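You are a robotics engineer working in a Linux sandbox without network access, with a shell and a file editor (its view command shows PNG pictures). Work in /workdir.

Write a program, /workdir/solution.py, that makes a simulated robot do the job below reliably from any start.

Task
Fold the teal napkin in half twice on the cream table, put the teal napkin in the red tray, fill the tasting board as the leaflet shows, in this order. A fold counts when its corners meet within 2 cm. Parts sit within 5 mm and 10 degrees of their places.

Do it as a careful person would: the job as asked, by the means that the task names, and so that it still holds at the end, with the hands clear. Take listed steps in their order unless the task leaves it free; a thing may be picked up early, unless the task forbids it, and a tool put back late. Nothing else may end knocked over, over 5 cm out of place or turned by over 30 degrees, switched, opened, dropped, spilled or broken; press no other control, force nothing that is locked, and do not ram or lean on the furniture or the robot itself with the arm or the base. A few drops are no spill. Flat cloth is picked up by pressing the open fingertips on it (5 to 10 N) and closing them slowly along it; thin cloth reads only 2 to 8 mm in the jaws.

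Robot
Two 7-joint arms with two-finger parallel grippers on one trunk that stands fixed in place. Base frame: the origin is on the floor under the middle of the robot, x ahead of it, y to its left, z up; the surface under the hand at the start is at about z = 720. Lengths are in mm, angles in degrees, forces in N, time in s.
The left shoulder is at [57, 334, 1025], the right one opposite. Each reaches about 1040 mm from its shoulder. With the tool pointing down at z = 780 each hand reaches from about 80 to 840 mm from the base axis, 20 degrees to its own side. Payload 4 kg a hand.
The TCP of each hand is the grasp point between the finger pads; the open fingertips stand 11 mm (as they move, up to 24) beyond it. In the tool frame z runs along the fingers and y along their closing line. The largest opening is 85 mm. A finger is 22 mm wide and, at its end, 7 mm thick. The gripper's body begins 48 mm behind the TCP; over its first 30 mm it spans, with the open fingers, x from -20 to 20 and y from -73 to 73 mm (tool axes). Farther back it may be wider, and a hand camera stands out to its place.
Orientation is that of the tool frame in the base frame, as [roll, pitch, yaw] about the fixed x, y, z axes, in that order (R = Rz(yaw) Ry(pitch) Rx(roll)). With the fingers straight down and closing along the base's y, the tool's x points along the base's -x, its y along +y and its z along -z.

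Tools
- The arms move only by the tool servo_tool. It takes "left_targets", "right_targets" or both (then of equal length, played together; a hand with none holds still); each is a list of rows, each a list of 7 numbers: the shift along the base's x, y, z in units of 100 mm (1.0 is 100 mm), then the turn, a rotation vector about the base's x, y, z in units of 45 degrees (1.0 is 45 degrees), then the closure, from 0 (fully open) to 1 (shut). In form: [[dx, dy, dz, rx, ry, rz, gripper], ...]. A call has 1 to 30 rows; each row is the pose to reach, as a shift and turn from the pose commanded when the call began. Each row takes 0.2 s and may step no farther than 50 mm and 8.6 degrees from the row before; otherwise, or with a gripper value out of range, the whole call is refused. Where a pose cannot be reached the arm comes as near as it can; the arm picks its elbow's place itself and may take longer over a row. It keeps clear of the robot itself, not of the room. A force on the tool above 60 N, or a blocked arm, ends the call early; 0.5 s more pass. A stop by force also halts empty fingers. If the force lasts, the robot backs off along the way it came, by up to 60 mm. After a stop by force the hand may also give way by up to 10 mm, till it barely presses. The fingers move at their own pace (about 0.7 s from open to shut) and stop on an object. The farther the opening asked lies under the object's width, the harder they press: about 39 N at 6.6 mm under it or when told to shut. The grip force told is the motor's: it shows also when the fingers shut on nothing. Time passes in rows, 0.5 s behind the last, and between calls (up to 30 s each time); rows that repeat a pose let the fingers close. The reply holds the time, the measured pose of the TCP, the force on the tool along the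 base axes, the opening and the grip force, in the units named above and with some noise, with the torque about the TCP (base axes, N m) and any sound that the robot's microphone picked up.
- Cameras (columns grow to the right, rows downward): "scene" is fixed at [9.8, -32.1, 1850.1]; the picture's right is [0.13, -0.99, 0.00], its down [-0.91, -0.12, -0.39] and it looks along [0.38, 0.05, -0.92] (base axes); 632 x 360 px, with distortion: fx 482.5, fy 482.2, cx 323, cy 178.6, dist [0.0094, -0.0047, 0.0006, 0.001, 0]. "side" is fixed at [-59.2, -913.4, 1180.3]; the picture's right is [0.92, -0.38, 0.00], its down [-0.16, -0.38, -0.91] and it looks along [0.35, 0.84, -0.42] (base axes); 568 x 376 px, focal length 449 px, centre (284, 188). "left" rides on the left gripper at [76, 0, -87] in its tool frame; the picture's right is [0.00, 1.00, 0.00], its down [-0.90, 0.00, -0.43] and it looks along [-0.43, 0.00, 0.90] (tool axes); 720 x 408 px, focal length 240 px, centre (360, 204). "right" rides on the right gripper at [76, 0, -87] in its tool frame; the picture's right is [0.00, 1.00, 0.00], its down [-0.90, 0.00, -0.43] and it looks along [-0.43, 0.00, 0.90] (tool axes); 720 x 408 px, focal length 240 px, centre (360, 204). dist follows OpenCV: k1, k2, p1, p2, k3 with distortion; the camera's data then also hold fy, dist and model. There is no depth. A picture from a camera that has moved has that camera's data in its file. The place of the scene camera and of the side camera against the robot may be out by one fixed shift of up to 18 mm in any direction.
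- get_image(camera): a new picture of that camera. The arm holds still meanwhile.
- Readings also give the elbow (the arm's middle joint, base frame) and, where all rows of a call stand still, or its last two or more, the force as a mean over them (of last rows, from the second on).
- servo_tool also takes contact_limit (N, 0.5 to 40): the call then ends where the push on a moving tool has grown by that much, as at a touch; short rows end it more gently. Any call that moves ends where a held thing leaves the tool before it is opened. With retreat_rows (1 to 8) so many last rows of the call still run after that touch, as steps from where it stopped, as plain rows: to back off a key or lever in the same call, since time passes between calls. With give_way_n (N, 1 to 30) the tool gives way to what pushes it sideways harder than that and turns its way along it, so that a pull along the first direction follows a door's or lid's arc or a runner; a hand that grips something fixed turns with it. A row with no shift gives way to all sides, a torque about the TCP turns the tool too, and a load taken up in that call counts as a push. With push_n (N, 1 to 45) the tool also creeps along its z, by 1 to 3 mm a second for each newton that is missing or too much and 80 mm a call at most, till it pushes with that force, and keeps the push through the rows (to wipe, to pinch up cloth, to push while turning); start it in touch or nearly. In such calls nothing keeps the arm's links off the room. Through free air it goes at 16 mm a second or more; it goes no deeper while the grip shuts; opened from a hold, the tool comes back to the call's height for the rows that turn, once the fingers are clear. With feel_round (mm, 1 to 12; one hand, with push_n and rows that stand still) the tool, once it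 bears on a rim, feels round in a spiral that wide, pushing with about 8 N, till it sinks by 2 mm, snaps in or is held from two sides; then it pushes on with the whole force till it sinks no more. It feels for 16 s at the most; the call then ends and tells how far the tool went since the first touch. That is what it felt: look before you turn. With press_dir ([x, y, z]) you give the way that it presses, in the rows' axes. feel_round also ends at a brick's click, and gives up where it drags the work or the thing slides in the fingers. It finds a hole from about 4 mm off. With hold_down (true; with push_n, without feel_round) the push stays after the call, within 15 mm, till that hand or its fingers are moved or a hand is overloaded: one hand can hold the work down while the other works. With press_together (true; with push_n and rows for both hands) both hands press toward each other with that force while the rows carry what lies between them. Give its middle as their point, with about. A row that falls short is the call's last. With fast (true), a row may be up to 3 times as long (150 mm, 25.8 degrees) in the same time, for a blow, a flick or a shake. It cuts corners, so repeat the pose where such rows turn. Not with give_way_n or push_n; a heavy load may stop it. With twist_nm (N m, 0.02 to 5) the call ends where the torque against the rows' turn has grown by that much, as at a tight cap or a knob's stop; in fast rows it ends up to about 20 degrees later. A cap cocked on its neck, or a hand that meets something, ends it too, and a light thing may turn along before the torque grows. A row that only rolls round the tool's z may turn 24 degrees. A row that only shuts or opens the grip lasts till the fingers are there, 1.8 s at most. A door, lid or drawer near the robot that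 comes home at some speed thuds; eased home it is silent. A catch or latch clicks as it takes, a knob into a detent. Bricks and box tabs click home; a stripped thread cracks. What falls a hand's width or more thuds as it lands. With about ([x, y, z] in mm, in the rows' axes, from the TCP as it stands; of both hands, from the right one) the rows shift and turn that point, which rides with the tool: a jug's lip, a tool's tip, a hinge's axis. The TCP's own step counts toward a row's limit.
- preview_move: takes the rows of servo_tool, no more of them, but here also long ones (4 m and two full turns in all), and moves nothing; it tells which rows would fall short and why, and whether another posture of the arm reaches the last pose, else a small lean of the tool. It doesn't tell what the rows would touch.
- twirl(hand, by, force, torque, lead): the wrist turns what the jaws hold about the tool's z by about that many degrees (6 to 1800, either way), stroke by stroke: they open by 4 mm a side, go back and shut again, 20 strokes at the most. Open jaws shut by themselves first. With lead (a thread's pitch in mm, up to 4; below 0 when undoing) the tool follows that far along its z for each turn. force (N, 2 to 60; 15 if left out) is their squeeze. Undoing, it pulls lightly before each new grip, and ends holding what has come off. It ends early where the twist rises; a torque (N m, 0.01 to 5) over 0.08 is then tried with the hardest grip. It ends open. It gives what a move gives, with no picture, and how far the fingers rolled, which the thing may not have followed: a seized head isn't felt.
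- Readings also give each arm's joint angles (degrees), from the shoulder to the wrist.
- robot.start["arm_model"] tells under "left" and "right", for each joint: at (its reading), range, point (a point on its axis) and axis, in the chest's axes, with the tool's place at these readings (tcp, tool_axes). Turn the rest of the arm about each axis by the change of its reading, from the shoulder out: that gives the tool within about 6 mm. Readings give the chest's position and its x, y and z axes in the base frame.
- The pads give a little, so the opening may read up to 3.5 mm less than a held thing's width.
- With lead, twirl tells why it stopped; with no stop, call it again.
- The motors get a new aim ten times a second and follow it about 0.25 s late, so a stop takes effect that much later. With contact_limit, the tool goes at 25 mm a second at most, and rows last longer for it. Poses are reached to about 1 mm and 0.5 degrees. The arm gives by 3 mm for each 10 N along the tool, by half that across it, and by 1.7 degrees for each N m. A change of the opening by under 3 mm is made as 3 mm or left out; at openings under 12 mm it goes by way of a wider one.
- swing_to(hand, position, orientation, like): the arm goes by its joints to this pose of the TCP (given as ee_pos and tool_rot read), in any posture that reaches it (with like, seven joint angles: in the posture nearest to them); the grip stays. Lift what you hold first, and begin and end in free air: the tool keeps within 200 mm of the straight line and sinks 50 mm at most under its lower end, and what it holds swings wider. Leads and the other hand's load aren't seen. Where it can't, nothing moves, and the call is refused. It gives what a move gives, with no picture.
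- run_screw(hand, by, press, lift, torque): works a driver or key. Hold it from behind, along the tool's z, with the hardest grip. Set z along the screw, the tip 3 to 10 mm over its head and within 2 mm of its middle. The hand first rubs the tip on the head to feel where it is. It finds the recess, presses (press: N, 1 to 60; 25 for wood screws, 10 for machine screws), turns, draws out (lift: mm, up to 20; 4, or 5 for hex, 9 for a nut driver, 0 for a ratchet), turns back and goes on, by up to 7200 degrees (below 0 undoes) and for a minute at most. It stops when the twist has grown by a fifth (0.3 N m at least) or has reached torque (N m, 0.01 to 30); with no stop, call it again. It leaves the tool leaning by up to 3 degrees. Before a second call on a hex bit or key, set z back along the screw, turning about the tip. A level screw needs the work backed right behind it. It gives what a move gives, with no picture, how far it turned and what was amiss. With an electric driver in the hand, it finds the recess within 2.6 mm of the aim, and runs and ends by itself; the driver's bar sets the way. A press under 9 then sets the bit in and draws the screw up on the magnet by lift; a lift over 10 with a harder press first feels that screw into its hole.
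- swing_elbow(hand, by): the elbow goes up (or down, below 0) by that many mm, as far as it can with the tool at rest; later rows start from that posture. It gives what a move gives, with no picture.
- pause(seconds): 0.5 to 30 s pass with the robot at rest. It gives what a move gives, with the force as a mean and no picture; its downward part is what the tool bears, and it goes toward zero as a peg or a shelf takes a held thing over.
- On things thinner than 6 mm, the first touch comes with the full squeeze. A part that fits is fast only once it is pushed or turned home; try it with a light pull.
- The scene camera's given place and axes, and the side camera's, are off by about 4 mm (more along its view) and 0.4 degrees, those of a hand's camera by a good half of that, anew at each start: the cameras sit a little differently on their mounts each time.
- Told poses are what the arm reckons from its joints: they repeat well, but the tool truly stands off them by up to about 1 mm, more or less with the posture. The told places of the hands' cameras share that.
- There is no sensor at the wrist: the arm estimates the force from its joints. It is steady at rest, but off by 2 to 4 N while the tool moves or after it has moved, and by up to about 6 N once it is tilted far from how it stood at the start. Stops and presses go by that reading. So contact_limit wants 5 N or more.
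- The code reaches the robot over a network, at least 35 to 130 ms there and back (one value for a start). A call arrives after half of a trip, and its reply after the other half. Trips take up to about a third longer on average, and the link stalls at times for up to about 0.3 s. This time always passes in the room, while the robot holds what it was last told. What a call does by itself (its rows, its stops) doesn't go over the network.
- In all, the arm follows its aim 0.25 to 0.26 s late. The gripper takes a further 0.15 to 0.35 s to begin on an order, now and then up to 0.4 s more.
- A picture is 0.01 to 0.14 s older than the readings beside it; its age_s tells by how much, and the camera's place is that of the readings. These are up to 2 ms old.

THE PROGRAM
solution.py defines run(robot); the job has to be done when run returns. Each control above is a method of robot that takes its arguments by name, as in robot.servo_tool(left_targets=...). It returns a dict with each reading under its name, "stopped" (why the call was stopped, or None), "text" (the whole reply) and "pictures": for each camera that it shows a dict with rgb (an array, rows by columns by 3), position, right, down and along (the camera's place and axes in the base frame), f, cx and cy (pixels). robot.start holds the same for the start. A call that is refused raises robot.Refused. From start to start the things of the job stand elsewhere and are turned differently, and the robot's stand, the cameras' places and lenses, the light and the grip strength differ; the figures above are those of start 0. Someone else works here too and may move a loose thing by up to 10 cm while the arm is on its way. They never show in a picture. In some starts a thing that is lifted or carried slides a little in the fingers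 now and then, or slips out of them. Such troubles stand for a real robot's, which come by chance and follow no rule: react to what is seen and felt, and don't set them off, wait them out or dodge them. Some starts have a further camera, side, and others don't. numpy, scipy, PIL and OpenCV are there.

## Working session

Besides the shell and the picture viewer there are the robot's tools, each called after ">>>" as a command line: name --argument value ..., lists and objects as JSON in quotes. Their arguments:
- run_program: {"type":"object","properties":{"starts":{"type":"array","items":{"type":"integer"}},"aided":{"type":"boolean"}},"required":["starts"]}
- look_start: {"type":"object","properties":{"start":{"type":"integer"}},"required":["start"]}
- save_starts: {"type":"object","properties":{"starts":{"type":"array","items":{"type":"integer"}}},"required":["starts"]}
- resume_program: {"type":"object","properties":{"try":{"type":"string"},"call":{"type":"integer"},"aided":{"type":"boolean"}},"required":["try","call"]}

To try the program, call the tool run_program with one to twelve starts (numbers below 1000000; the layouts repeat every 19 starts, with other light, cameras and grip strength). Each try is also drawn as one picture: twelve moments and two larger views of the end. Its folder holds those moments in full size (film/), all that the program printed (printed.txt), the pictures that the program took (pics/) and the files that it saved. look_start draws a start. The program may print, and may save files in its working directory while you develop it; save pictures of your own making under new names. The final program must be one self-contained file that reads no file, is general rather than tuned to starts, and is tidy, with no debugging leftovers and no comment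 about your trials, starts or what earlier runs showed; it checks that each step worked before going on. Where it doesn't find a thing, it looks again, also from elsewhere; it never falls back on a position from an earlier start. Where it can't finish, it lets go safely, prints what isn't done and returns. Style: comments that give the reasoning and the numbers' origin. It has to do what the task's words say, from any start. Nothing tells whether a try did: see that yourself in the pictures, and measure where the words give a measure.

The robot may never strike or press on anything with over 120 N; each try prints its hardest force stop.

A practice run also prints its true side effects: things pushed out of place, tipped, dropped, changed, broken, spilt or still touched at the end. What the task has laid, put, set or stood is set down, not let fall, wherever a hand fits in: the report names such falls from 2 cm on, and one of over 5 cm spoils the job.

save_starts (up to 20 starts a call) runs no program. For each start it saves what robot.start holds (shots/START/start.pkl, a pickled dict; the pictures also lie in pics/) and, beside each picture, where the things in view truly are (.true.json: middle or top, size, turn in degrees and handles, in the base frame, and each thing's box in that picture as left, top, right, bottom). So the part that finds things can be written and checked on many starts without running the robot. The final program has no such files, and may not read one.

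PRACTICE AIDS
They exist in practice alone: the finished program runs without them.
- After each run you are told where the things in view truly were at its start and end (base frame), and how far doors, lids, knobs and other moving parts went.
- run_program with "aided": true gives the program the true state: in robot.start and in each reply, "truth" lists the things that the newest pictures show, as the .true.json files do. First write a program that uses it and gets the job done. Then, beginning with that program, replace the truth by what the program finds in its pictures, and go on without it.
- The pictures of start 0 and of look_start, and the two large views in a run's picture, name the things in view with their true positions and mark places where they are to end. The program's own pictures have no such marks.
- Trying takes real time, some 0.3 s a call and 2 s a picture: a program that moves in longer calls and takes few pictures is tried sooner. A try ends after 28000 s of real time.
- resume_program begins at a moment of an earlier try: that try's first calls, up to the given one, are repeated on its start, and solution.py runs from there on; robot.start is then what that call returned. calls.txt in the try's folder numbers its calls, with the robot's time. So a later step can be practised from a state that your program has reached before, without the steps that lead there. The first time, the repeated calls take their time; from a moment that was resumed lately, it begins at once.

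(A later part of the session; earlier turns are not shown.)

View /workdir/view/m.png

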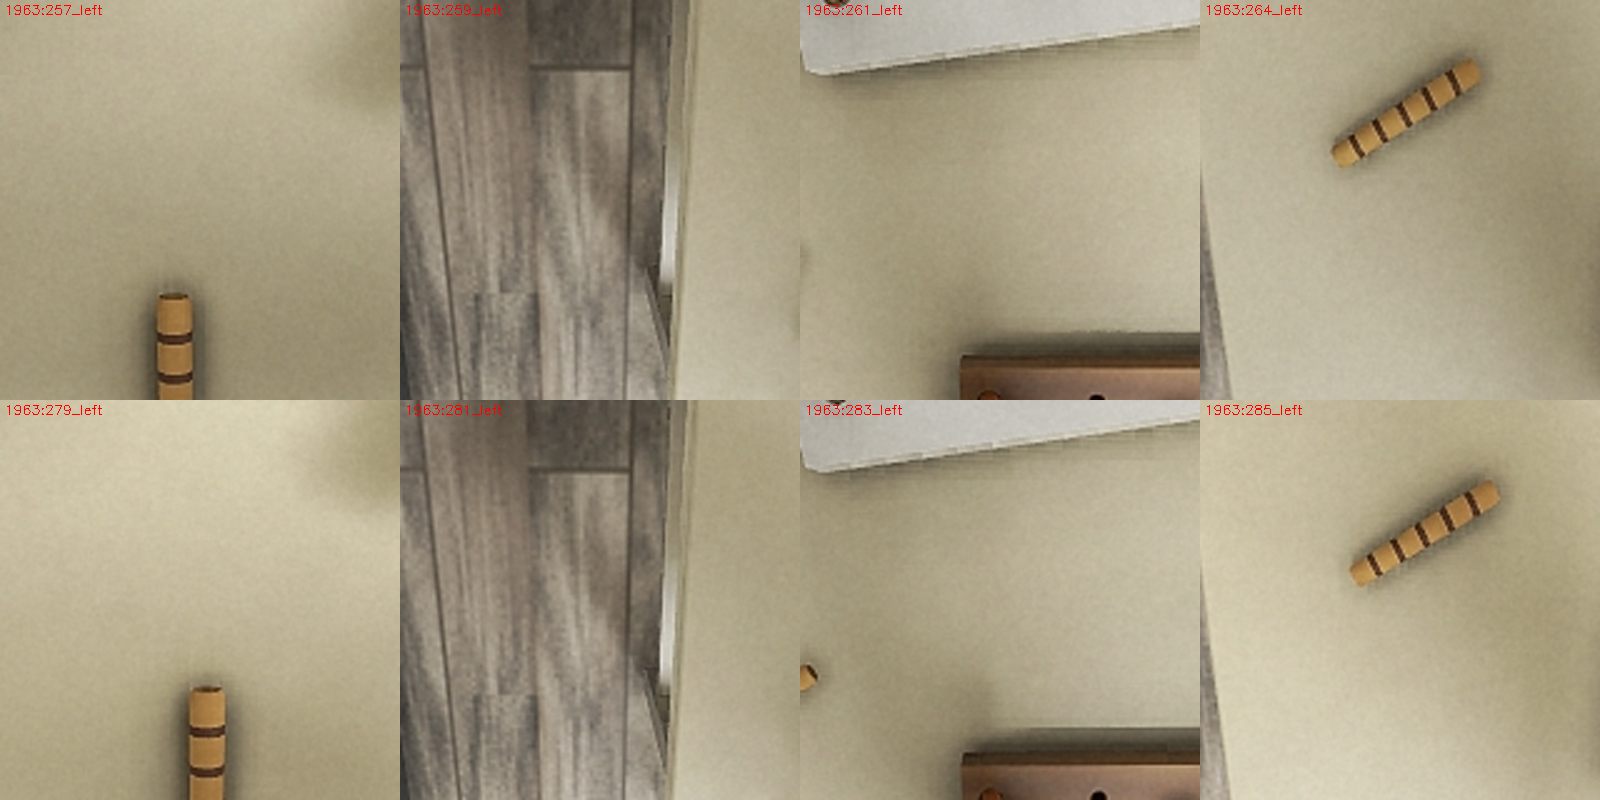

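```bash
cd /workdir; ls; wc -l src/*.py exp/*.py; cat build.sh
```

```text
__pycache__
af.py
build.sh
col.py
crop.py
ds.py
ed.py
exp
f2.sh
fs.py
geo.py
ld.py
lg.sh
lt.py
m1.py
m2.py
mesh.py
mock.py
mont.py
p_tmp.py
pics
pk.py
pt.py
q
rel.py
rs.py
rs.sh
runs
shots
solution.py
spots.py
src
src_043
src_045
src_056
src_061
src_063
src_064
src_068
src_069
ss.py
st1.py
st2.py
st3.py
start0
t1.py
t2.py
t3.py
t4.py
t5.py
t6.py
tr.py
tt.py
tv.py
view
   398 src/a_motion.py
   236 src/b_room.py
   347 src/c_find.py
   142 src/d_outline.py
   263 src/e_cloth.py
   480 src/f_napkin.py
    80 src/f_tray.py
   475 src/g_parts.py
    43 src/h_run.py
    75 exp/common.py
    23 exp/e1.py
    21 exp/e10.py
     6 exp/e11.py
     7 exp/e12.py
     6 exp/e13.py
    30 exp/e14.py
    16 exp/e15.py
    45 exp/e2.py
     7 exp/e3.py
     7 exp/e4.py
    28 exp/e5.py
    20 exp/e6.py
    46 exp/e7.py
    32 exp/e8.py
    49 exp/e9.py
    59 exp/lib.py
    15 exp/p1.py
    23 exp/q.py
    10 exp/r1.py
   126 exp/rel.py
    32 exp/x2.py
  3147 total
#!/bin/bash
cd /workdir; cat src/*.py > solution.py; for f in "$@"; do cat exp/$f.py >> solution.py; done; python3 -m py_compile solution.py; date
```

```bash
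cd /workdir; cat src/a_motion.py
```

```text
from collections import namedtuple
from functools import cached_property, partial

import cv2
import numpy as np
from scipy import ndimage, optimize
from scipy.spatial.transform import Rotation

HANDS = ("left", "right")
OTHER = {"left": "right", "right": "left"}
UP = np.array([0.0, 0.0, 1.0])
FULL_OPEN = 85.0
HAND_CAMERA = np.array([76.0, 0.0, -87.0])   # in the tool's axes


class GiveUp(Exception):
    """A step that cannot be finished; the message says why."""


class Setback(GiveUp):
    """A step that went wrong, but may work when it is tried afresh."""


# ---------------------------------------------------------------- geometry

def unit(v):
    v = np.asarray(v, float)
    return v / max(np.linalg.norm(v), 1e-9)


def norm(v):
    return float(np.linalg.norm(v))


def heading(degrees):
    return np.array([np.cos(np.radians(degrees)), np.sin(np.radians(degrees))])


def bearing(v):
    return float(np.degrees(np.arctan2(v[1], v[0])))


def perp(v):
    return np.array([-v[1], v[0]])


def wrap(angle, period=360.0):
    return (angle + period / 2) % period - period / 2


def at(xy, z):
    return np.array([xy[0], xy[1], z], float)


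def tip_reach(opening):
    """How far the fingertips stand beyond the TCP: 11 mm open, 24 mm shut, on the arc of a 57 mm link."""
    return np.sqrt(57.15 ** 2 - (opening / 2 - 5.5) ** 2) - 32.55


def rotation(source, target):
    """The matrix of the shortest turn that takes one direction to another."""
    axis = np.cross(source, target)
    return Rotation.from_rotvec(unit(axis) * np.arctan2(norm(axis), np.dot(source, target))).as_matrix()


# ------------------------------------------------------------------ motion

class Pose:
    """A hand's aim: TCP, yaw about the vertical, lean and jaw opening.

    At yaw 0 the fingers point down and close along y, and the hand camera looks along +x. The yaw is not wrapped,
    since the last joint is not endless. `lean` is the level direction in which the fingers point, times the
    degrees by which they do so.
    """

    def __init__(self, p, yaw, lean=(0.0, 0.0), opening=FULL_OPEN):
        self.p, self.yaw, self.opening = np.array(p, float), float(yaw), float(opening)
        self.lean = np.array(lean, float)

    @classmethod
    def of(cls, p, axes, near_yaw, opening):
        """The pose with those tool axes, its yaw within half a turn of `near_yaw`."""
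        lean = unit(axes[:2, 2]) * np.degrees(np.arccos(np.clip(-axes[2, 2], -1, 1)))
        turn = cls(p, 0.0, lean).axes.T @ axes
        return cls(p, near_yaw + wrap(-bearing(turn[:2, 0]) - near_yaw), lean, opening)

    def but(self, **changes):
        return Pose(**{**vars(self), **changes})

    def shifted(self, by):
        return self.but(p=self.p + by)

    def turned(self, by):
        """Turned about the vertical, so that what the hand holds upright stays so."""
        return self.but(yaw=self.yaw + by, lean=norm(self.lean) * heading(bearing(self.lean) + by))

    def towards(self, other, t):
        return Pose(**{k: v + t * (getattr(other, k) - v) for k, v in vars(self).items()})

    @property
    def axes(self):
        tilt = Rotation.from_rotvec([self.lean[1], -self.lean[0], 0.0], degrees=True)
        return (tilt * Rotation.from_euler("z", self.yaw, degrees=True)).as_matrix() @ np.diag([-1.0, 1.0, -1.0])


class Arms:
    """The robot's tools in terms of absolute poses."""

    SHOULDER = {"left": np.array([57.0, 334.0, 1025.0]), "right": np.array([57.0, -334.0, 1025.0])}
    UPPER_ARM, FOREARM, WRIST_BACK = 421.0, 314.0, 310.0   # from the arm model; the last runs from the wrist joint to the TCP
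    WRIST_RANGE = (280.0, 715.0)   # shoulder to wrist joint: 260 mm folded up and 734 mm stretched, less margins

    def __init__(self, robot):
        self.robot, self.reply = robot, robot.start
        self.yaw, self.opening = {}, {}
        self.lens = {hand: np.zeros(3) for hand in HANDS}   # how far each camera sits off its told place, in its axes
        for hand in HANDS:
            self.unwrap_yaw(hand)
            self.opening[hand] = min(self.width(hand), FULL_OPEN) if self.squeeze(hand) < 10 else 0.0

    def width(self, hand):
        return self.reply[hand + "_grip_width"]

    def squeeze(self, hand):
        return self.reply[hand + "_finger_force"]

    def force(self, hand):
        return np.array(self.reply.get(hand + "_mean force", self.reply[hand + "_wrist_force"]), float)

    def pose(self, hand):
        """The measured pose, with the opening that was last asked for."""
        axes = Rotation.from_euler("xyz", self.reply[hand + "_tool_rot"], degrees=True).as_matrix()
        return Pose.of(self.reply[hand + "_ee_pos"], axes, self.yaw[hand], self.opening[hand])

    def extension(self, hand, pose):
        """The vector from the shoulder to the wrist joint."""
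        return pose.p - self.WRIST_BACK * pose.axes[:, 2] - self.SHOULDER[hand]

    def overreach(self, hand, pose):
        """The vector by which the wrist would have to lie beyond its range."""
        arm = self.extension(hand, pose)
        return unit(arm) * (norm(arm) - np.clip(norm(arm), *self.WRIST_RANGE))

    def wrist_bend(self, hand, pose):
        """The angle between the forearm and the tool when the elbow is up."""
        arm = self.extension(hand, pose)
        way, length = unit(arm), np.clip(norm(arm), *self.WRIST_RANGE)
        along = (length ** 2 + self.FOREARM ** 2 - self.UPPER_ARM ** 2) / (2 * length * self.FOREARM)
        forearm = along * way + np.sqrt(1 - along ** 2) * unit(way * way[2] - UP)
        return float(np.degrees(np.arccos(forearm @ pose.axes[:, 2])))

    def reaches(self, hand, pose):
        return not self.overreach(hand, pose).any() and self.wrist_bend(hand, pose) < 110   # that joint ends at 117

    def middle_yaw(self, hand, place):
        """The yaw at which the last joint is in the middle of its range: the camera then faces the shoulder."""
        return bearing(place[:2] - self.SHOULDER[hand][:2]) + (180.0 if hand == "left" else -180.0)

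    def unwrap_yaw(self, hand):
        joint = self.reply[hand + "_joint angles"][6]
        middle = self.middle_yaw(hand, np.array(self.reply[hand + "_ee_pos"]))
        self.yaw[hand] = middle - joint if hand == "left" else middle + joint

    def allowed_yaw(self, hand, place, yaw, period=360.0, near=None):
        """Of the yaws that equal `yaw` up to `period`, the one nearest to `near` that the last joint has room for."""
        middle = self.middle_yaw(hand, place)
        near = self.yaw[hand] if near is None else near
        options = middle + wrap(yaw - middle, period) + period * np.arange(-180 // period - 1, 180 // period + 2)
        return float(min(options, key=lambda y: abs(y - near) + 100 * max(abs(y - middle) - 160, 0)))

    def call(self, tool, **arguments):
        try:
            self.reply = getattr(self.robot, tool)(**arguments)
        except self.robot.Refused as why:
            raise Setback(f"the robot refused a move: {why}") from None
        return self.reply

    def picture(self, hand):
        return View(self.robot.get_image(camera=hand)["pictures"][hand], self.width(hand), self.lens[hand])

    def play(self, rows, **options):
        """Plays one pose per row for each hand in `rows`; returns why it was stopped, or None."""
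        base = {hand: self.pose(hand) for hand in rows}
        count = len(next(iter(rows.values())))
        first = 0
        while first < count:
            # A call takes 30 rows, and its turns must stay under half a revolution to be unambiguous.
            last = first + 1
            while last < min(first + 30, count) and all(abs(rows[h][last].yaw - base[h].yaw) < 150 for h in rows):
                last += 1
            targets = {}
            for hand, poses in rows.items():
                targets[hand + "_targets"] = [self._row(base[hand], pose) for pose in poses[first:last]]
                base[hand] = poses[last - 1]
                self.yaw[hand], self.opening[hand] = base[hand].yaw, base[hand].opening
            stopped = self.call("servo_tool", **targets, **options)["stopped"]
            if stopped:
                return stopped
            if not options and any(norm(self.pose(hand).p - base[hand].p) > 12 for hand in rows):
                return "the arm fell short of its aim"
            first = last
        return None

    @staticmethod
    def _row(base, pose):
        turn = Rotation.from_matrix(pose.axes @ base.axes.T).as_rotvec(degrees=True)
        closure = np.clip(1 - pose.opening / FULL_OPEN, 0, 1)
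        return [float(v) for v in (*(pose.p - base.p) / 100, *turn / 45, closure)]

    def move(self, ways, step=40.0, rest=0, again=True, **options):
        """Moves each hand in `ways` through its poses in straight lines, `step` mm a row, then rests some rows."""
        ways = {hand: way if isinstance(way, list) else [way] for hand, way in ways.items()}
        now = {hand: self.pose(hand) for hand in ways}
        rows = {hand: [] for hand in ways}
        for goals in zip(*ways.values()):
            goals = dict(zip(ways, goals))
            count = 1
            for hand, goal in goals.items():
                turn = np.hypot(goal.yaw - now[hand].yaw, norm(goal.lean - now[hand].lean))
                count = max(count, int(np.ceil(norm(goal.p - now[hand].p) / step)), int(np.ceil(turn / 7.5)))
            for hand, goal in goals.items():
                rows[hand] += [now[hand].towards(goal, (i + 1) / count) for i in range(count)]
            now = goals
        stopped = self.play({hand: poses + poses[-1:] * rest for hand, poses in rows.items()}, **options)
        if stopped and again and any(words in self.reply["text"] for words in ("would meet", "at its end")):
            # The elbows drift as the hands turn. At their highest, each is on its own side and the wrists are least bent.
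            for hand in HANDS:
                self.call("swing_elbow", hand=hand, by=300)
            now = {hand: self.pose(hand) for hand in rows}
            reached = np.argmin(np.sum([[norm(pose.p - now[hand].p) + abs(pose.yaw - now[hand].yaw) for pose in rows[hand]]
                                        for hand in rows], axis=0))
            return self.move({hand: poses[reached:] for hand, poses in rows.items()}, step, rest, False, **options)
        return stopped


# ------------------------------------------------------------------ vision

# Each colour's middle and spread in `tint`, as red less green, blue less green, and green.
COLOURS = {
    "table": ((0.0, -0.02, -0.1), (0.05, 0.07, 0.6)),
    "white": ((-0.04, 0.17, -0.1), (0.06, 0.1, 0.5)),
    "wood": ((0.26, -0.24, -0.6), (0.14, 0.15, 0.9)),
    "red": ((0.9, 0.07, -1.1), (0.42, 0.25, 1.4)),
    "vanilla": ((0.0, -0.06, 0.0), (0.05, 0.09, 0.4)),
    "strawberry": ((0.3, 0.19, -0.25), (0.17, 0.1, 0.5)),
    "chocolate": ((0.24, -0.03, -1.05), (0.15, 0.1, 0.5)),
    "cup": ((-0.03, 0.15, -0.2), (0.08, 0.11, 0.7)),
    "yellow band": ((0.17, -1.0, -0.3), (0.16, 0.55, 0.8)),
    "number": ((0.45, -0.65, -0.4), (0.22, 0.35, 0.6)),
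    "wafer": ((0.2, -0.4, -0.5), (0.15, 0.22, 1.0)),
    "spoon": ((-0.8, 0.12, -0.3), (0.45, 0.3, 0.9)),
}


class View:
    """A picture with its camera: goes between pixels and places in the base frame."""

    def __init__(self, picture, opening=None, shift=(0.0, 0.0, 0.0)):
        self.rgb, self.opening, self.shades = np.asarray(picture["rgb"], np.uint8), opening, {}
        self.axes = np.array([picture["right"], picture["down"], picture["along"]], float)
        self.position = np.array(picture["position"], float) + shift @ self.axes
        self.matrix = np.array([[picture["f"], 0, picture["cx"]],
                                [0, picture.get("fy", picture["f"]), picture["cy"]], [0, 0, 1]], float)
        # cx and cy count from the picture's corner, array indices from the middle of the first pixel.
        self.matrix[:2, 2] -= 0.5
        self.dist = np.array(picture.get("dist", np.zeros(5)), float)

    def pixels(self, points):
        local = (np.asarray(points, float) - self.position) @ self.axes.T
        depth = np.maximum(local[..., 2], 1e-3)
        x, y = np.clip(local[..., 0] / depth, -3, 3), np.clip(local[..., 1] / depth, -3, 3)
        k1, k2, p1, p2, k3 = self.dist
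        r2 = x * x + y * y
        radial = 1 + r2 * (k1 + r2 * (k2 + r2 * k3))
        x, y = x * radial + 2 * p1 * x * y + p2 * (r2 + 2 * x * x), y * radial + p1 * (r2 + 2 * y * y) + 2 * p2 * x * y
        return np.stack([self.matrix[0, 2] + self.matrix[0, 0] * x, self.matrix[1, 2] + self.matrix[1, 1] * y], -1)

    def pixel_size(self, points):
        """The millimetres that a pixel spans at each of the points."""
        return (points - self.position) @ self.axes[2] / self.matrix[0, 0]

    def rays(self, pixels):
        pixels = np.asarray(pixels, float)
        flat = cv2.undistortPoints(pixels.reshape(-1, 1, 2), self.matrix, self.dist).reshape(pixels.shape)
        return np.concatenate([flat, np.ones_like(flat[..., :1])], -1) @ self.axes

    def on_plane(self, pixels, z):
        """The x and y at which the pixels' rays meet the level plane at height z."""
        rays = self.rays(pixels)
        return self.position[:2] + rays[..., :2] * ((z - self.position[2]) / np.minimum(rays[..., 2:], -1e-3))

    def sample(self, points, image=None):
        """The picture (or an image of its size) at an array of places; 0 outside it."""
        where = self.pixels(points).astype(np.float32)
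        return cv2.remap(self.rgb if image is None else image, where[..., 0], where[..., 1], cv2.INTER_LINEAR)

    @cached_property
    def clear(self):
        """1 where the picture shows the room, 0 where a hand camera sees its own fingers."""
        rows, columns = np.indices(self.rgb.shape[:2])
        if self.opening is None:
            return np.ones(rows.shape, np.float32)
        # The fingertips are 120 mm from the lens, so 2 px to the mm; their links slope away down the picture.
        aside = np.abs(columns - self.matrix[0, 2]) - self.opening
        tips = 222 + 15 * (self.opening / FULL_OPEN) ** 3
        fingers = (aside > -10) & (rows > tips + 0.5 * np.maximum(aside - 45, 0))
        return (~fingers & (rows < 365)).astype(np.float32)

    @cached_property
    def logs(self):
        """Log of red, green and blue: differences of these do not change with the brightness."""
        return np.log(cv2.GaussianBlur(self.rgb.astype(np.float32), (0, 0), 0.7) + 8)

    @cached_property
    def tint(self):
        """`logs` less those of the table, which takes out the light's and the camera's colour cast."""
        logs = self.logs[::6, ::6]
        places = self.on_plane(6.0 * np.moveaxis(np.indices(logs.shape[:2])[::-1], 0, -1), TABLE)
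        red, blue = logs[..., 0] - logs[..., 1], logs[..., 2] - logs[..., 1]
        cream = (self.clear[::6, ::6] > 0) & (logs[..., 1] > np.log(70)) & (np.abs(red - 0.08) < 0.2) & (blue > -0.55)
        cream &= (np.abs(places[..., 0] - 540) < 270) & (np.abs(places[..., 1]) < 550)
        return self.logs - (np.median(logs[cream], axis=0) if cream.sum() > 30 else np.float32([5.25, 5.2, 5.0]))

    @cached_property
    def teal(self):
        """About 0.85 on teal things and 0.25 in their sheen; 0.1 on grey ones, 0 on the table."""
        return self.tint @ np.array([-1, 0.5, 0.5], np.float32)

    @cached_property
    def yellow(self):
        """0.35 on a wafer and more on the number; at most 0.18 on the board's wood, 0 on the table."""
        return (self.tint @ np.array([-0.5, 1.5, -1], np.float32)) * (self.teal < 0.1)

    def shade(self, name):
        """How well, from 0 to 1, each pixel fits a colour, an "edge" or a small "dark" spot, or does "not"."""
        if name not in self.shades:
            green = self.tint[..., 1]
            if name.startswith("not "):
                fit = 1 - self.shade(name[4:])
            elif name == "dark":
                disc = cv2.getStructuringElement(cv2.MORPH_ELLIPSE, (25, 25))
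                fit = cv2.morphologyEx(green, cv2.MORPH_BLACKHAT, disc) / 0.5 - 0.2
            elif name == "edge":
                smooth = cv2.GaussianBlur(self.tint, (0, 0), 1.0)
                fit = cv2.morphologyEx(smooth, cv2.MORPH_GRADIENT, np.ones((3, 3))).max(-1) / 0.09 - 0.35
            else:
                middle, spread = np.float32(COLOURS[name])
                colour = np.stack([self.tint[..., 0] - green, self.tint[..., 2] - green, green], -1)
                fit = 2 - np.sum(((colour - middle) / spread) ** 2, axis=-1)
            self.shades[name] = np.clip(fit, 0, 1) * self.shows(name)
        return self.shades[name]

    def shows(self, name):
        """1 where a shade can be judged; the napkin may hide the red of the tray."""
        return self.clear * (self.teal < 0.2) if name.endswith("red") else self.clear

    def hole(self, mouth, radius, within=6.0):
        """Where the dark hole lies that is expected at the place `mouth`; None if there is none."""
        steps = np.arange(-within - radius - 3, within + radius + 3.1, 0.2)
        patch = mouth + np.stack(np.meshgrid(steps, steps, [0.0], indexing="ij"), -1)[:, :, 0]
        light, clear = self.sample(patch, self.logs[..., 0]), self.sample(patch, self.clear)
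        reach = round((radius + 2.5) / 0.2)
        distance = 0.2 * np.hypot(*np.mgrid[-reach:reach + 1, -reach:reach + 1])
        inside, around = distance < radius, (distance >= radius) & (distance < radius + 2.5)
        # One side of a hole's wall is lit. Cutting off the deepest black keeps the other side from pulling the fit over.
        light = np.maximum(light, np.percentile(light, 60) - 0.6)
        contrast = cv2.matchTemplate(light, np.float32(around / around.sum() - inside / inside.sum()), cv2.TM_CCORR)
        contrast[cv2.matchTemplate(clear, np.float32(inside / inside.sum()), cv2.TM_CCORR) < 0.99] = 0
        best = np.unravel_index(np.argmax(contrast), contrast.shape)
        found = patch[best[0] + reach, best[1] + reach]
        dbg.contrast = contrast.max()  #D
        return found if contrast.max() > 0.15 and norm(found - mouth) < within else None

    def peg_end(self, foot, radius):
        """Where a held peg ends that is expected to end at the place `foot`, before bare table; None if nowhere."""
        # Cast on the level of its end, the peg is a band that runs away from the camera.
        towards, steps = unit((self.position - foot)[:2]), np.arange(-18, 18, 0.2)
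        patch = foot[:2] + steps[:, None, None] * towards + steps[None, :, None] * perp(towards)
        tint = self.sample(np.dstack([patch, np.full(patch.shape[:2], foot[2])]), self.tint)
        hue = tint[..., ::2] - tint[..., 1:2]
        band = (np.linalg.norm(hue - np.median(hue, axis=(0, 1)), axis=-1) > 0.15) & (np.abs(steps) < 9)
        last = np.argmax(0.2 * band.sum(1) < 2.6)
        if last < 10:
            return None
        end = band[max(last - 35, 0):last].sum(0)
        dbg.band = 0.2 * end.sum() / 35  #D
        return at(foot[:2] + (steps[last] - radius) * towards + (end @ steps) / end.sum() * perp(towards), foot[2])

    def covered_by(self, box, slanted=False):
        """The pixels that a box takes up; a slanted one is a wedge that rises along its first axis."""
        foot = box.corners()
        points = [at(p, TABLE) for p in foot] + [at(p, TABLE + box.height) for p in (foot[1:3] if slanted else foot)]
        points = np.array([a + t * (b - a) for a in points for b in points for t in np.linspace(0, 0.5, 6)])
        points = points[(points - self.position) @ self.axes[2] > 20]
        mask = np.zeros(self.rgb.shape[:2], np.uint8)
        if len(points) > 2:
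            cv2.fillConvexPoly(mask, cv2.convexHull(self.pixels(points).astype(np.int32)), 1)
        return mask > 0
```

```bash
cd /workdir; cat src/b_room.py
```

```text
# -------------------------------------------------------------------- room

TABLE = 720.0        # height of the table top
TIP = 24.0           # fingertips beyond the TCP at openings under 40 mm
FLAVOURS = ("vanilla", "strawberry", "chocolate")   # the leaflet's order, from left to right


class Box:
    """An upright prism on the table: a turned rectangle, its outline grown by `radius`, `height` mm tall."""

    def __init__(self, centre, yaw, size, height, radius=0.0):
        self.centre, self.yaw, self.size = np.array(centre[:2], float), float(yaw), np.array(size, float)
        self.height, self.radius = height, radius

    @property
    def axes(self):
        return np.array([heading(self.yaw), heading(self.yaw + 90)])

    def place(self, local):
        return self.centre + np.asarray(local, float) @ self.axes

    def local(self, xy):
        return (np.asarray(xy, float)[..., :2] - self.centre) @ self.axes.T

    def corners(self):
        return self.place(np.array([[-1, -1], [1, -1], [1, 1], [-1, 1]]) * self.size / 2)

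    def grown(self, by):
        """The square-cornered box round this one, larger by so much on every side."""
        return Box(self.centre, self.yaw, self.size + 2 * (self.radius + by), self.height + by)

    def distance(self, points):
        """From places (x, y) to the footprint, below 0 inside it; from places (x, y, z) to the solid."""
        points = np.asarray(points, float)
        over = np.abs(self.local(points)) - self.size / 2
        flat = np.linalg.norm(np.maximum(over, 0), axis=-1) + np.minimum(over.max(-1), 0) - self.radius
        if points.shape[-1] == 2:
            return flat
        above = points[..., 2] - TABLE - self.height
        return np.where(above > 0, np.hypot(np.maximum(flat, 0), above), np.maximum(flat, above))


def hand_balls(pose):
    """Balls (centres, radii) that enclose a hand, with its camera and wrist."""
    half, reach = pose.opening / 2, tip_reach(pose.opening)
    balls = [(0, 0, z, 48) for z in (-100, -150, -200, -250, -310)]
    balls += [(76, 0, -87, 27), (55, 25, -195, 36), (55, -25, -195, 36), (-55, 0, -140, 25)]
    for side in (1, -1):
        balls += [(x, side * (half + 3.5), reach - z, 5) for x in (-6, 6) for z in (5, 15, 25)]
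        balls += [(0, side * (half + 12), reach - 45, 15), (0, side * (0.5 * half + 33), reach - 65, 17),
                  (0, side * (0.2 * half + 46), -68, 20)]
    balls = np.array(balls, float)
    return pose.p + balls[:, :3] @ pose.axes.T, balls[:, 3]


def hands_gap(one, other):
    (p, r), (q, s) = hand_balls(one), hand_balls(other)
    return float(np.min(np.linalg.norm(p[:, None] - q, axis=2) - r[:, None] - s))


class Room:
    """What is known to stand on the table."""

    def __init__(self):
        self.table = None
        self.things = {}            # name: Box
        self.slots = dict(SLOTS)    # the pegs that are still in the rack

    @property
    def near_edge(self):
        """The x of the table's edge on the robot's side."""
        return self.table.corners()[0, 0]

    def rack_pegs(self):
        rack = self.things["rack"]
        return [(kind, peg_box(kind, rack.place((0, y)), rack.yaw, RACK_FLOOR)) for y, kind in self.slots.items()]

    def leaflet_steps(self):
        """The leaflet leans back, so it is taken as a flight of steps."""
        box = self.things["leaflet"]
        return [Box(box.place([box.size[0] * i / 16, 0]), box.yaw, box.size * [1 - i / 8, 1], box.height * (i + 1) / 8) for i in range(8)]

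    def solids(self, without=()):
        """The things as boxes. A hand that works at the rack leaves its box out, and gets its block and pegs instead."""
        solids = []
        for name, box in self.things.items():
            if name == "leaflet":
                solids += self.leaflet_steps()
            elif name == "tray" and name not in without:
                solids += [Box(box.place(112 * heading(90 * k)), box.yaw + 90 * k, (6, 226), box.height) for k in range(4)]
            elif name not in without:
                solids.append(box)
            elif name == "rack":
                solids += [Box(box.centre, box.yaw, box.size, RACK_TOP)] + [peg for _, peg in self.rack_pegs()]
        return solids

    def floor(self, places):
        """How high above the table a taster would stand at each place: on the board, or in one of its wells."""
        board = self.things["board"]
        well = np.min([np.linalg.norm(board.local(places) - local, axis=-1) for local in WELLS.values()], axis=0)
        return BOARD_TOP * (board.distance(places) < 0) - WELL_DEPTH * (well < 10)

    def gap(self, points, without=()):
        return np.min([np.full(np.shape(points)[:-1], 999.0)] + [box.distance(points) for box in self.solids(without)], axis=0)

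    def hand_gap(self, pose, without=()):
        centres, radii = hand_balls(pose)
        wall = self.table.corners()[1, 0] - centres[:, 0]
        return float(np.min(np.minimum(self.gap(centres, without), wall) - radii))


class Job:
    """The arms, the room, and the moves that need both."""

    def __init__(self, arms, room):
        self.arms, self.room = arms, room
        self.loads = {}   # for a hand that carries a part: how far that hangs below the TCP, and its radius

    def leaning(self, hand, point, beyond, yaw, opening, level=False):
        """The pose that has `point` on its axis, `beyond` mm past the TCP, and leans only as far as reach needs.

        With `level` it leans about the closing line alone, so that both fingertips stay equally high.
        """
        way = unit(self.arms.overreach(hand, Pose(point + beyond * UP, yaw))[:2])
        if level:
            way = heading(yaw) * np.sign(heading(yaw) @ way)
        for degrees in range(0, 46, 3):
            pose = Pose(point, yaw, way * degrees, opening)
            pose.p = point - beyond * pose.axes[:, 2]
            if self.arms.reaches(hand, pose):
                break
        return pose

    def fingertips_at(self, hand, point, yaw, opening, level=False):
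        return self.leaning(hand, point, TIP, yaw, opening, level)

    def in_reach(self, hand, pose):
        """The pose, leaning about its fingertips if the arm could not reach it otherwise."""
        if self.arms.reaches(hand, pose):
            return pose
        return self.fingertips_at(hand, pose.p + TIP * pose.axes[:, 2], pose.yaw, pose.opening)

    def camera_over(self, hand, xy, height, yaw):
        """A pose whose camera is `height` above the table and has xy in the middle of what the fingers leave free."""
        # The camera is 76 mm to the side of the TCP and 87 mm above it; that middle is 9 degrees off the tool's axis.
        return self.leaning(hand, at(xy + (76 - 0.15 * height) * heading(yaw), TABLE), height - 87, yaw, FULL_OPEN)

    def gap(self, hand, pose, without=()):
        """A pose's clearance from the room and, less a margin, from the other hand."""
        return min(self.room.hand_gap(pose, without), hands_gap(pose, self.arms.pose(OTHER[hand])) - 20)

    def route(self, hand, goal, without=()):
        """The way up, across and down to `goal`, high enough for the hand and for its load."""
        now, (below, load_radius) = self.arms.pose(hand), self.loads.get(hand, (0.0, 0.0))
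        if hand in self.loads:
            goal = goal.but(opening=now.opening)
        start, end = now.but(p=at(now.p, 0), opening=goal.opening), goal.but(p=at(goal.p, 0))
        way = [start.towards(end, t) for t in np.linspace(0, 1, 25)]
        centres, radii = map(np.concatenate, zip(*map(hand_balls, way)))
        centres = np.concatenate([centres, [pose.p - below * UP for pose in way]])
        radii = np.concatenate([radii, np.full(len(way), load_radius)])
        height = max(now.p[2], goal.p[2])
        while height < 1080 and np.min(self.room.gap(centres + height * UP, without) - radii) < 15:
            height += 10
        start, end = (pose.shifted(height * UP) for pose in (start, end))
        if hand not in self.loads:
            start, end = (pose if self.arms.wrist_bend(hand, pose) < 105 else pose.but(lean=(0, 0)) for pose in (start, end))
        return [pose.shifted(-self.arms.overreach(hand, pose)) for pose in (start, end)] + [goal]

    def travel(self, hand, goal, without=()):
        """Goes to `goal`; if the other hand is idle and near the way, that one is parked first."""
        start, end, goal = self.route(hand, goal, without)
        other = self.arms.pose(OTHER[hand])
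        if OTHER[hand] not in self.loads and other.opening > 30 and other.p[2] > TABLE + 120:
            if min(hands_gap(pose, other) for pose in (start.towards(end, 0.5), end, goal)) < 70:
                self.park(OTHER[hand])
        self.go({hand: [start, end, goal]}, step=32 if hand in self.loads else 45)

    def go(self, ways, **options):
        stopped = self.arms.move(ways, **options)
        if stopped:
            raise Setback(stopped)

    @staticmethod
    def retry(action, recover, times=3):
        for attempt in range(times):
            try:
                if attempt:
                    recover()
                return action()
            except Setback as why:
                dbg.log('SETBACK', why)  #D
                reason = str(why)
        raise GiveUp(reason)

    def lift(self, hand):
        """Takes a hand straight up, out of whatever it was at; unless it has a load, it opens a little first."""
        now = self.arms.pose(hand)
        if hand not in self.loads:
            now.opening = min(max(self.arms.width(hand) + 15, now.opening), FULL_OPEN)
            self.arms.move({hand: now}, rest=2)
        if now.p[2] < TABLE + 180:
            self.arms.move({hand: now.shifted(70 * UP)}, step=20)

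    def straighten(self, hand):
        """Brings an arm that is in free air to its usual posture, with the elbow up."""
        side = 1 if hand == "left" else -1
        self.arms.call("swing_to", hand=hand, position=[340, side * 400 - 70, 1050], orientation=[180, 0, -90 * side],
                       like=[0, 20, -10, 90, 5, 70, 80])
        self.arms.unwrap_yaw(hand)

    def view(self, hand, xy, height, yaw):
        """A picture of a place from above; since it tells where it was taken, the arm need not get all the way."""
        # The first and third joints creep round against each other as the hand goes to and fro.
        if hand not in self.loads and abs(self.arms.reply[hand + "_joint angles"][0]) > 85:
            dbg.log('UNWIND', hand, self.arms.reply[hand + "_joint angles"])  #D
            self.park(hand)
            self.straighten(hand)
        while height < 450 and self.room.hand_gap(self.camera_over(hand, xy, height, yaw)) < 15:
            height += 20
        try:
            self.travel(hand, self.camera_over(hand, xy, height, yaw))
        except Setback:
            if self.arms.pose(hand).p[2] < TABLE + 150:
                raise
        return self.arms.picture(hand)

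    def park(self, hand):
        """Takes a hand up and to its own side, out of the other arm's way and of its camera's view."""
        side = 1 if hand == "left" else -1
        goal = Pose([340, side * 400 - 70, 1050], side * 90)
        if norm(self.arms.pose(hand).p - goal.p) > 20 and self.arms.move({hand: self.route(hand, goal)}, step=45):
            self.lift(hand)
            self.straighten(hand)
```

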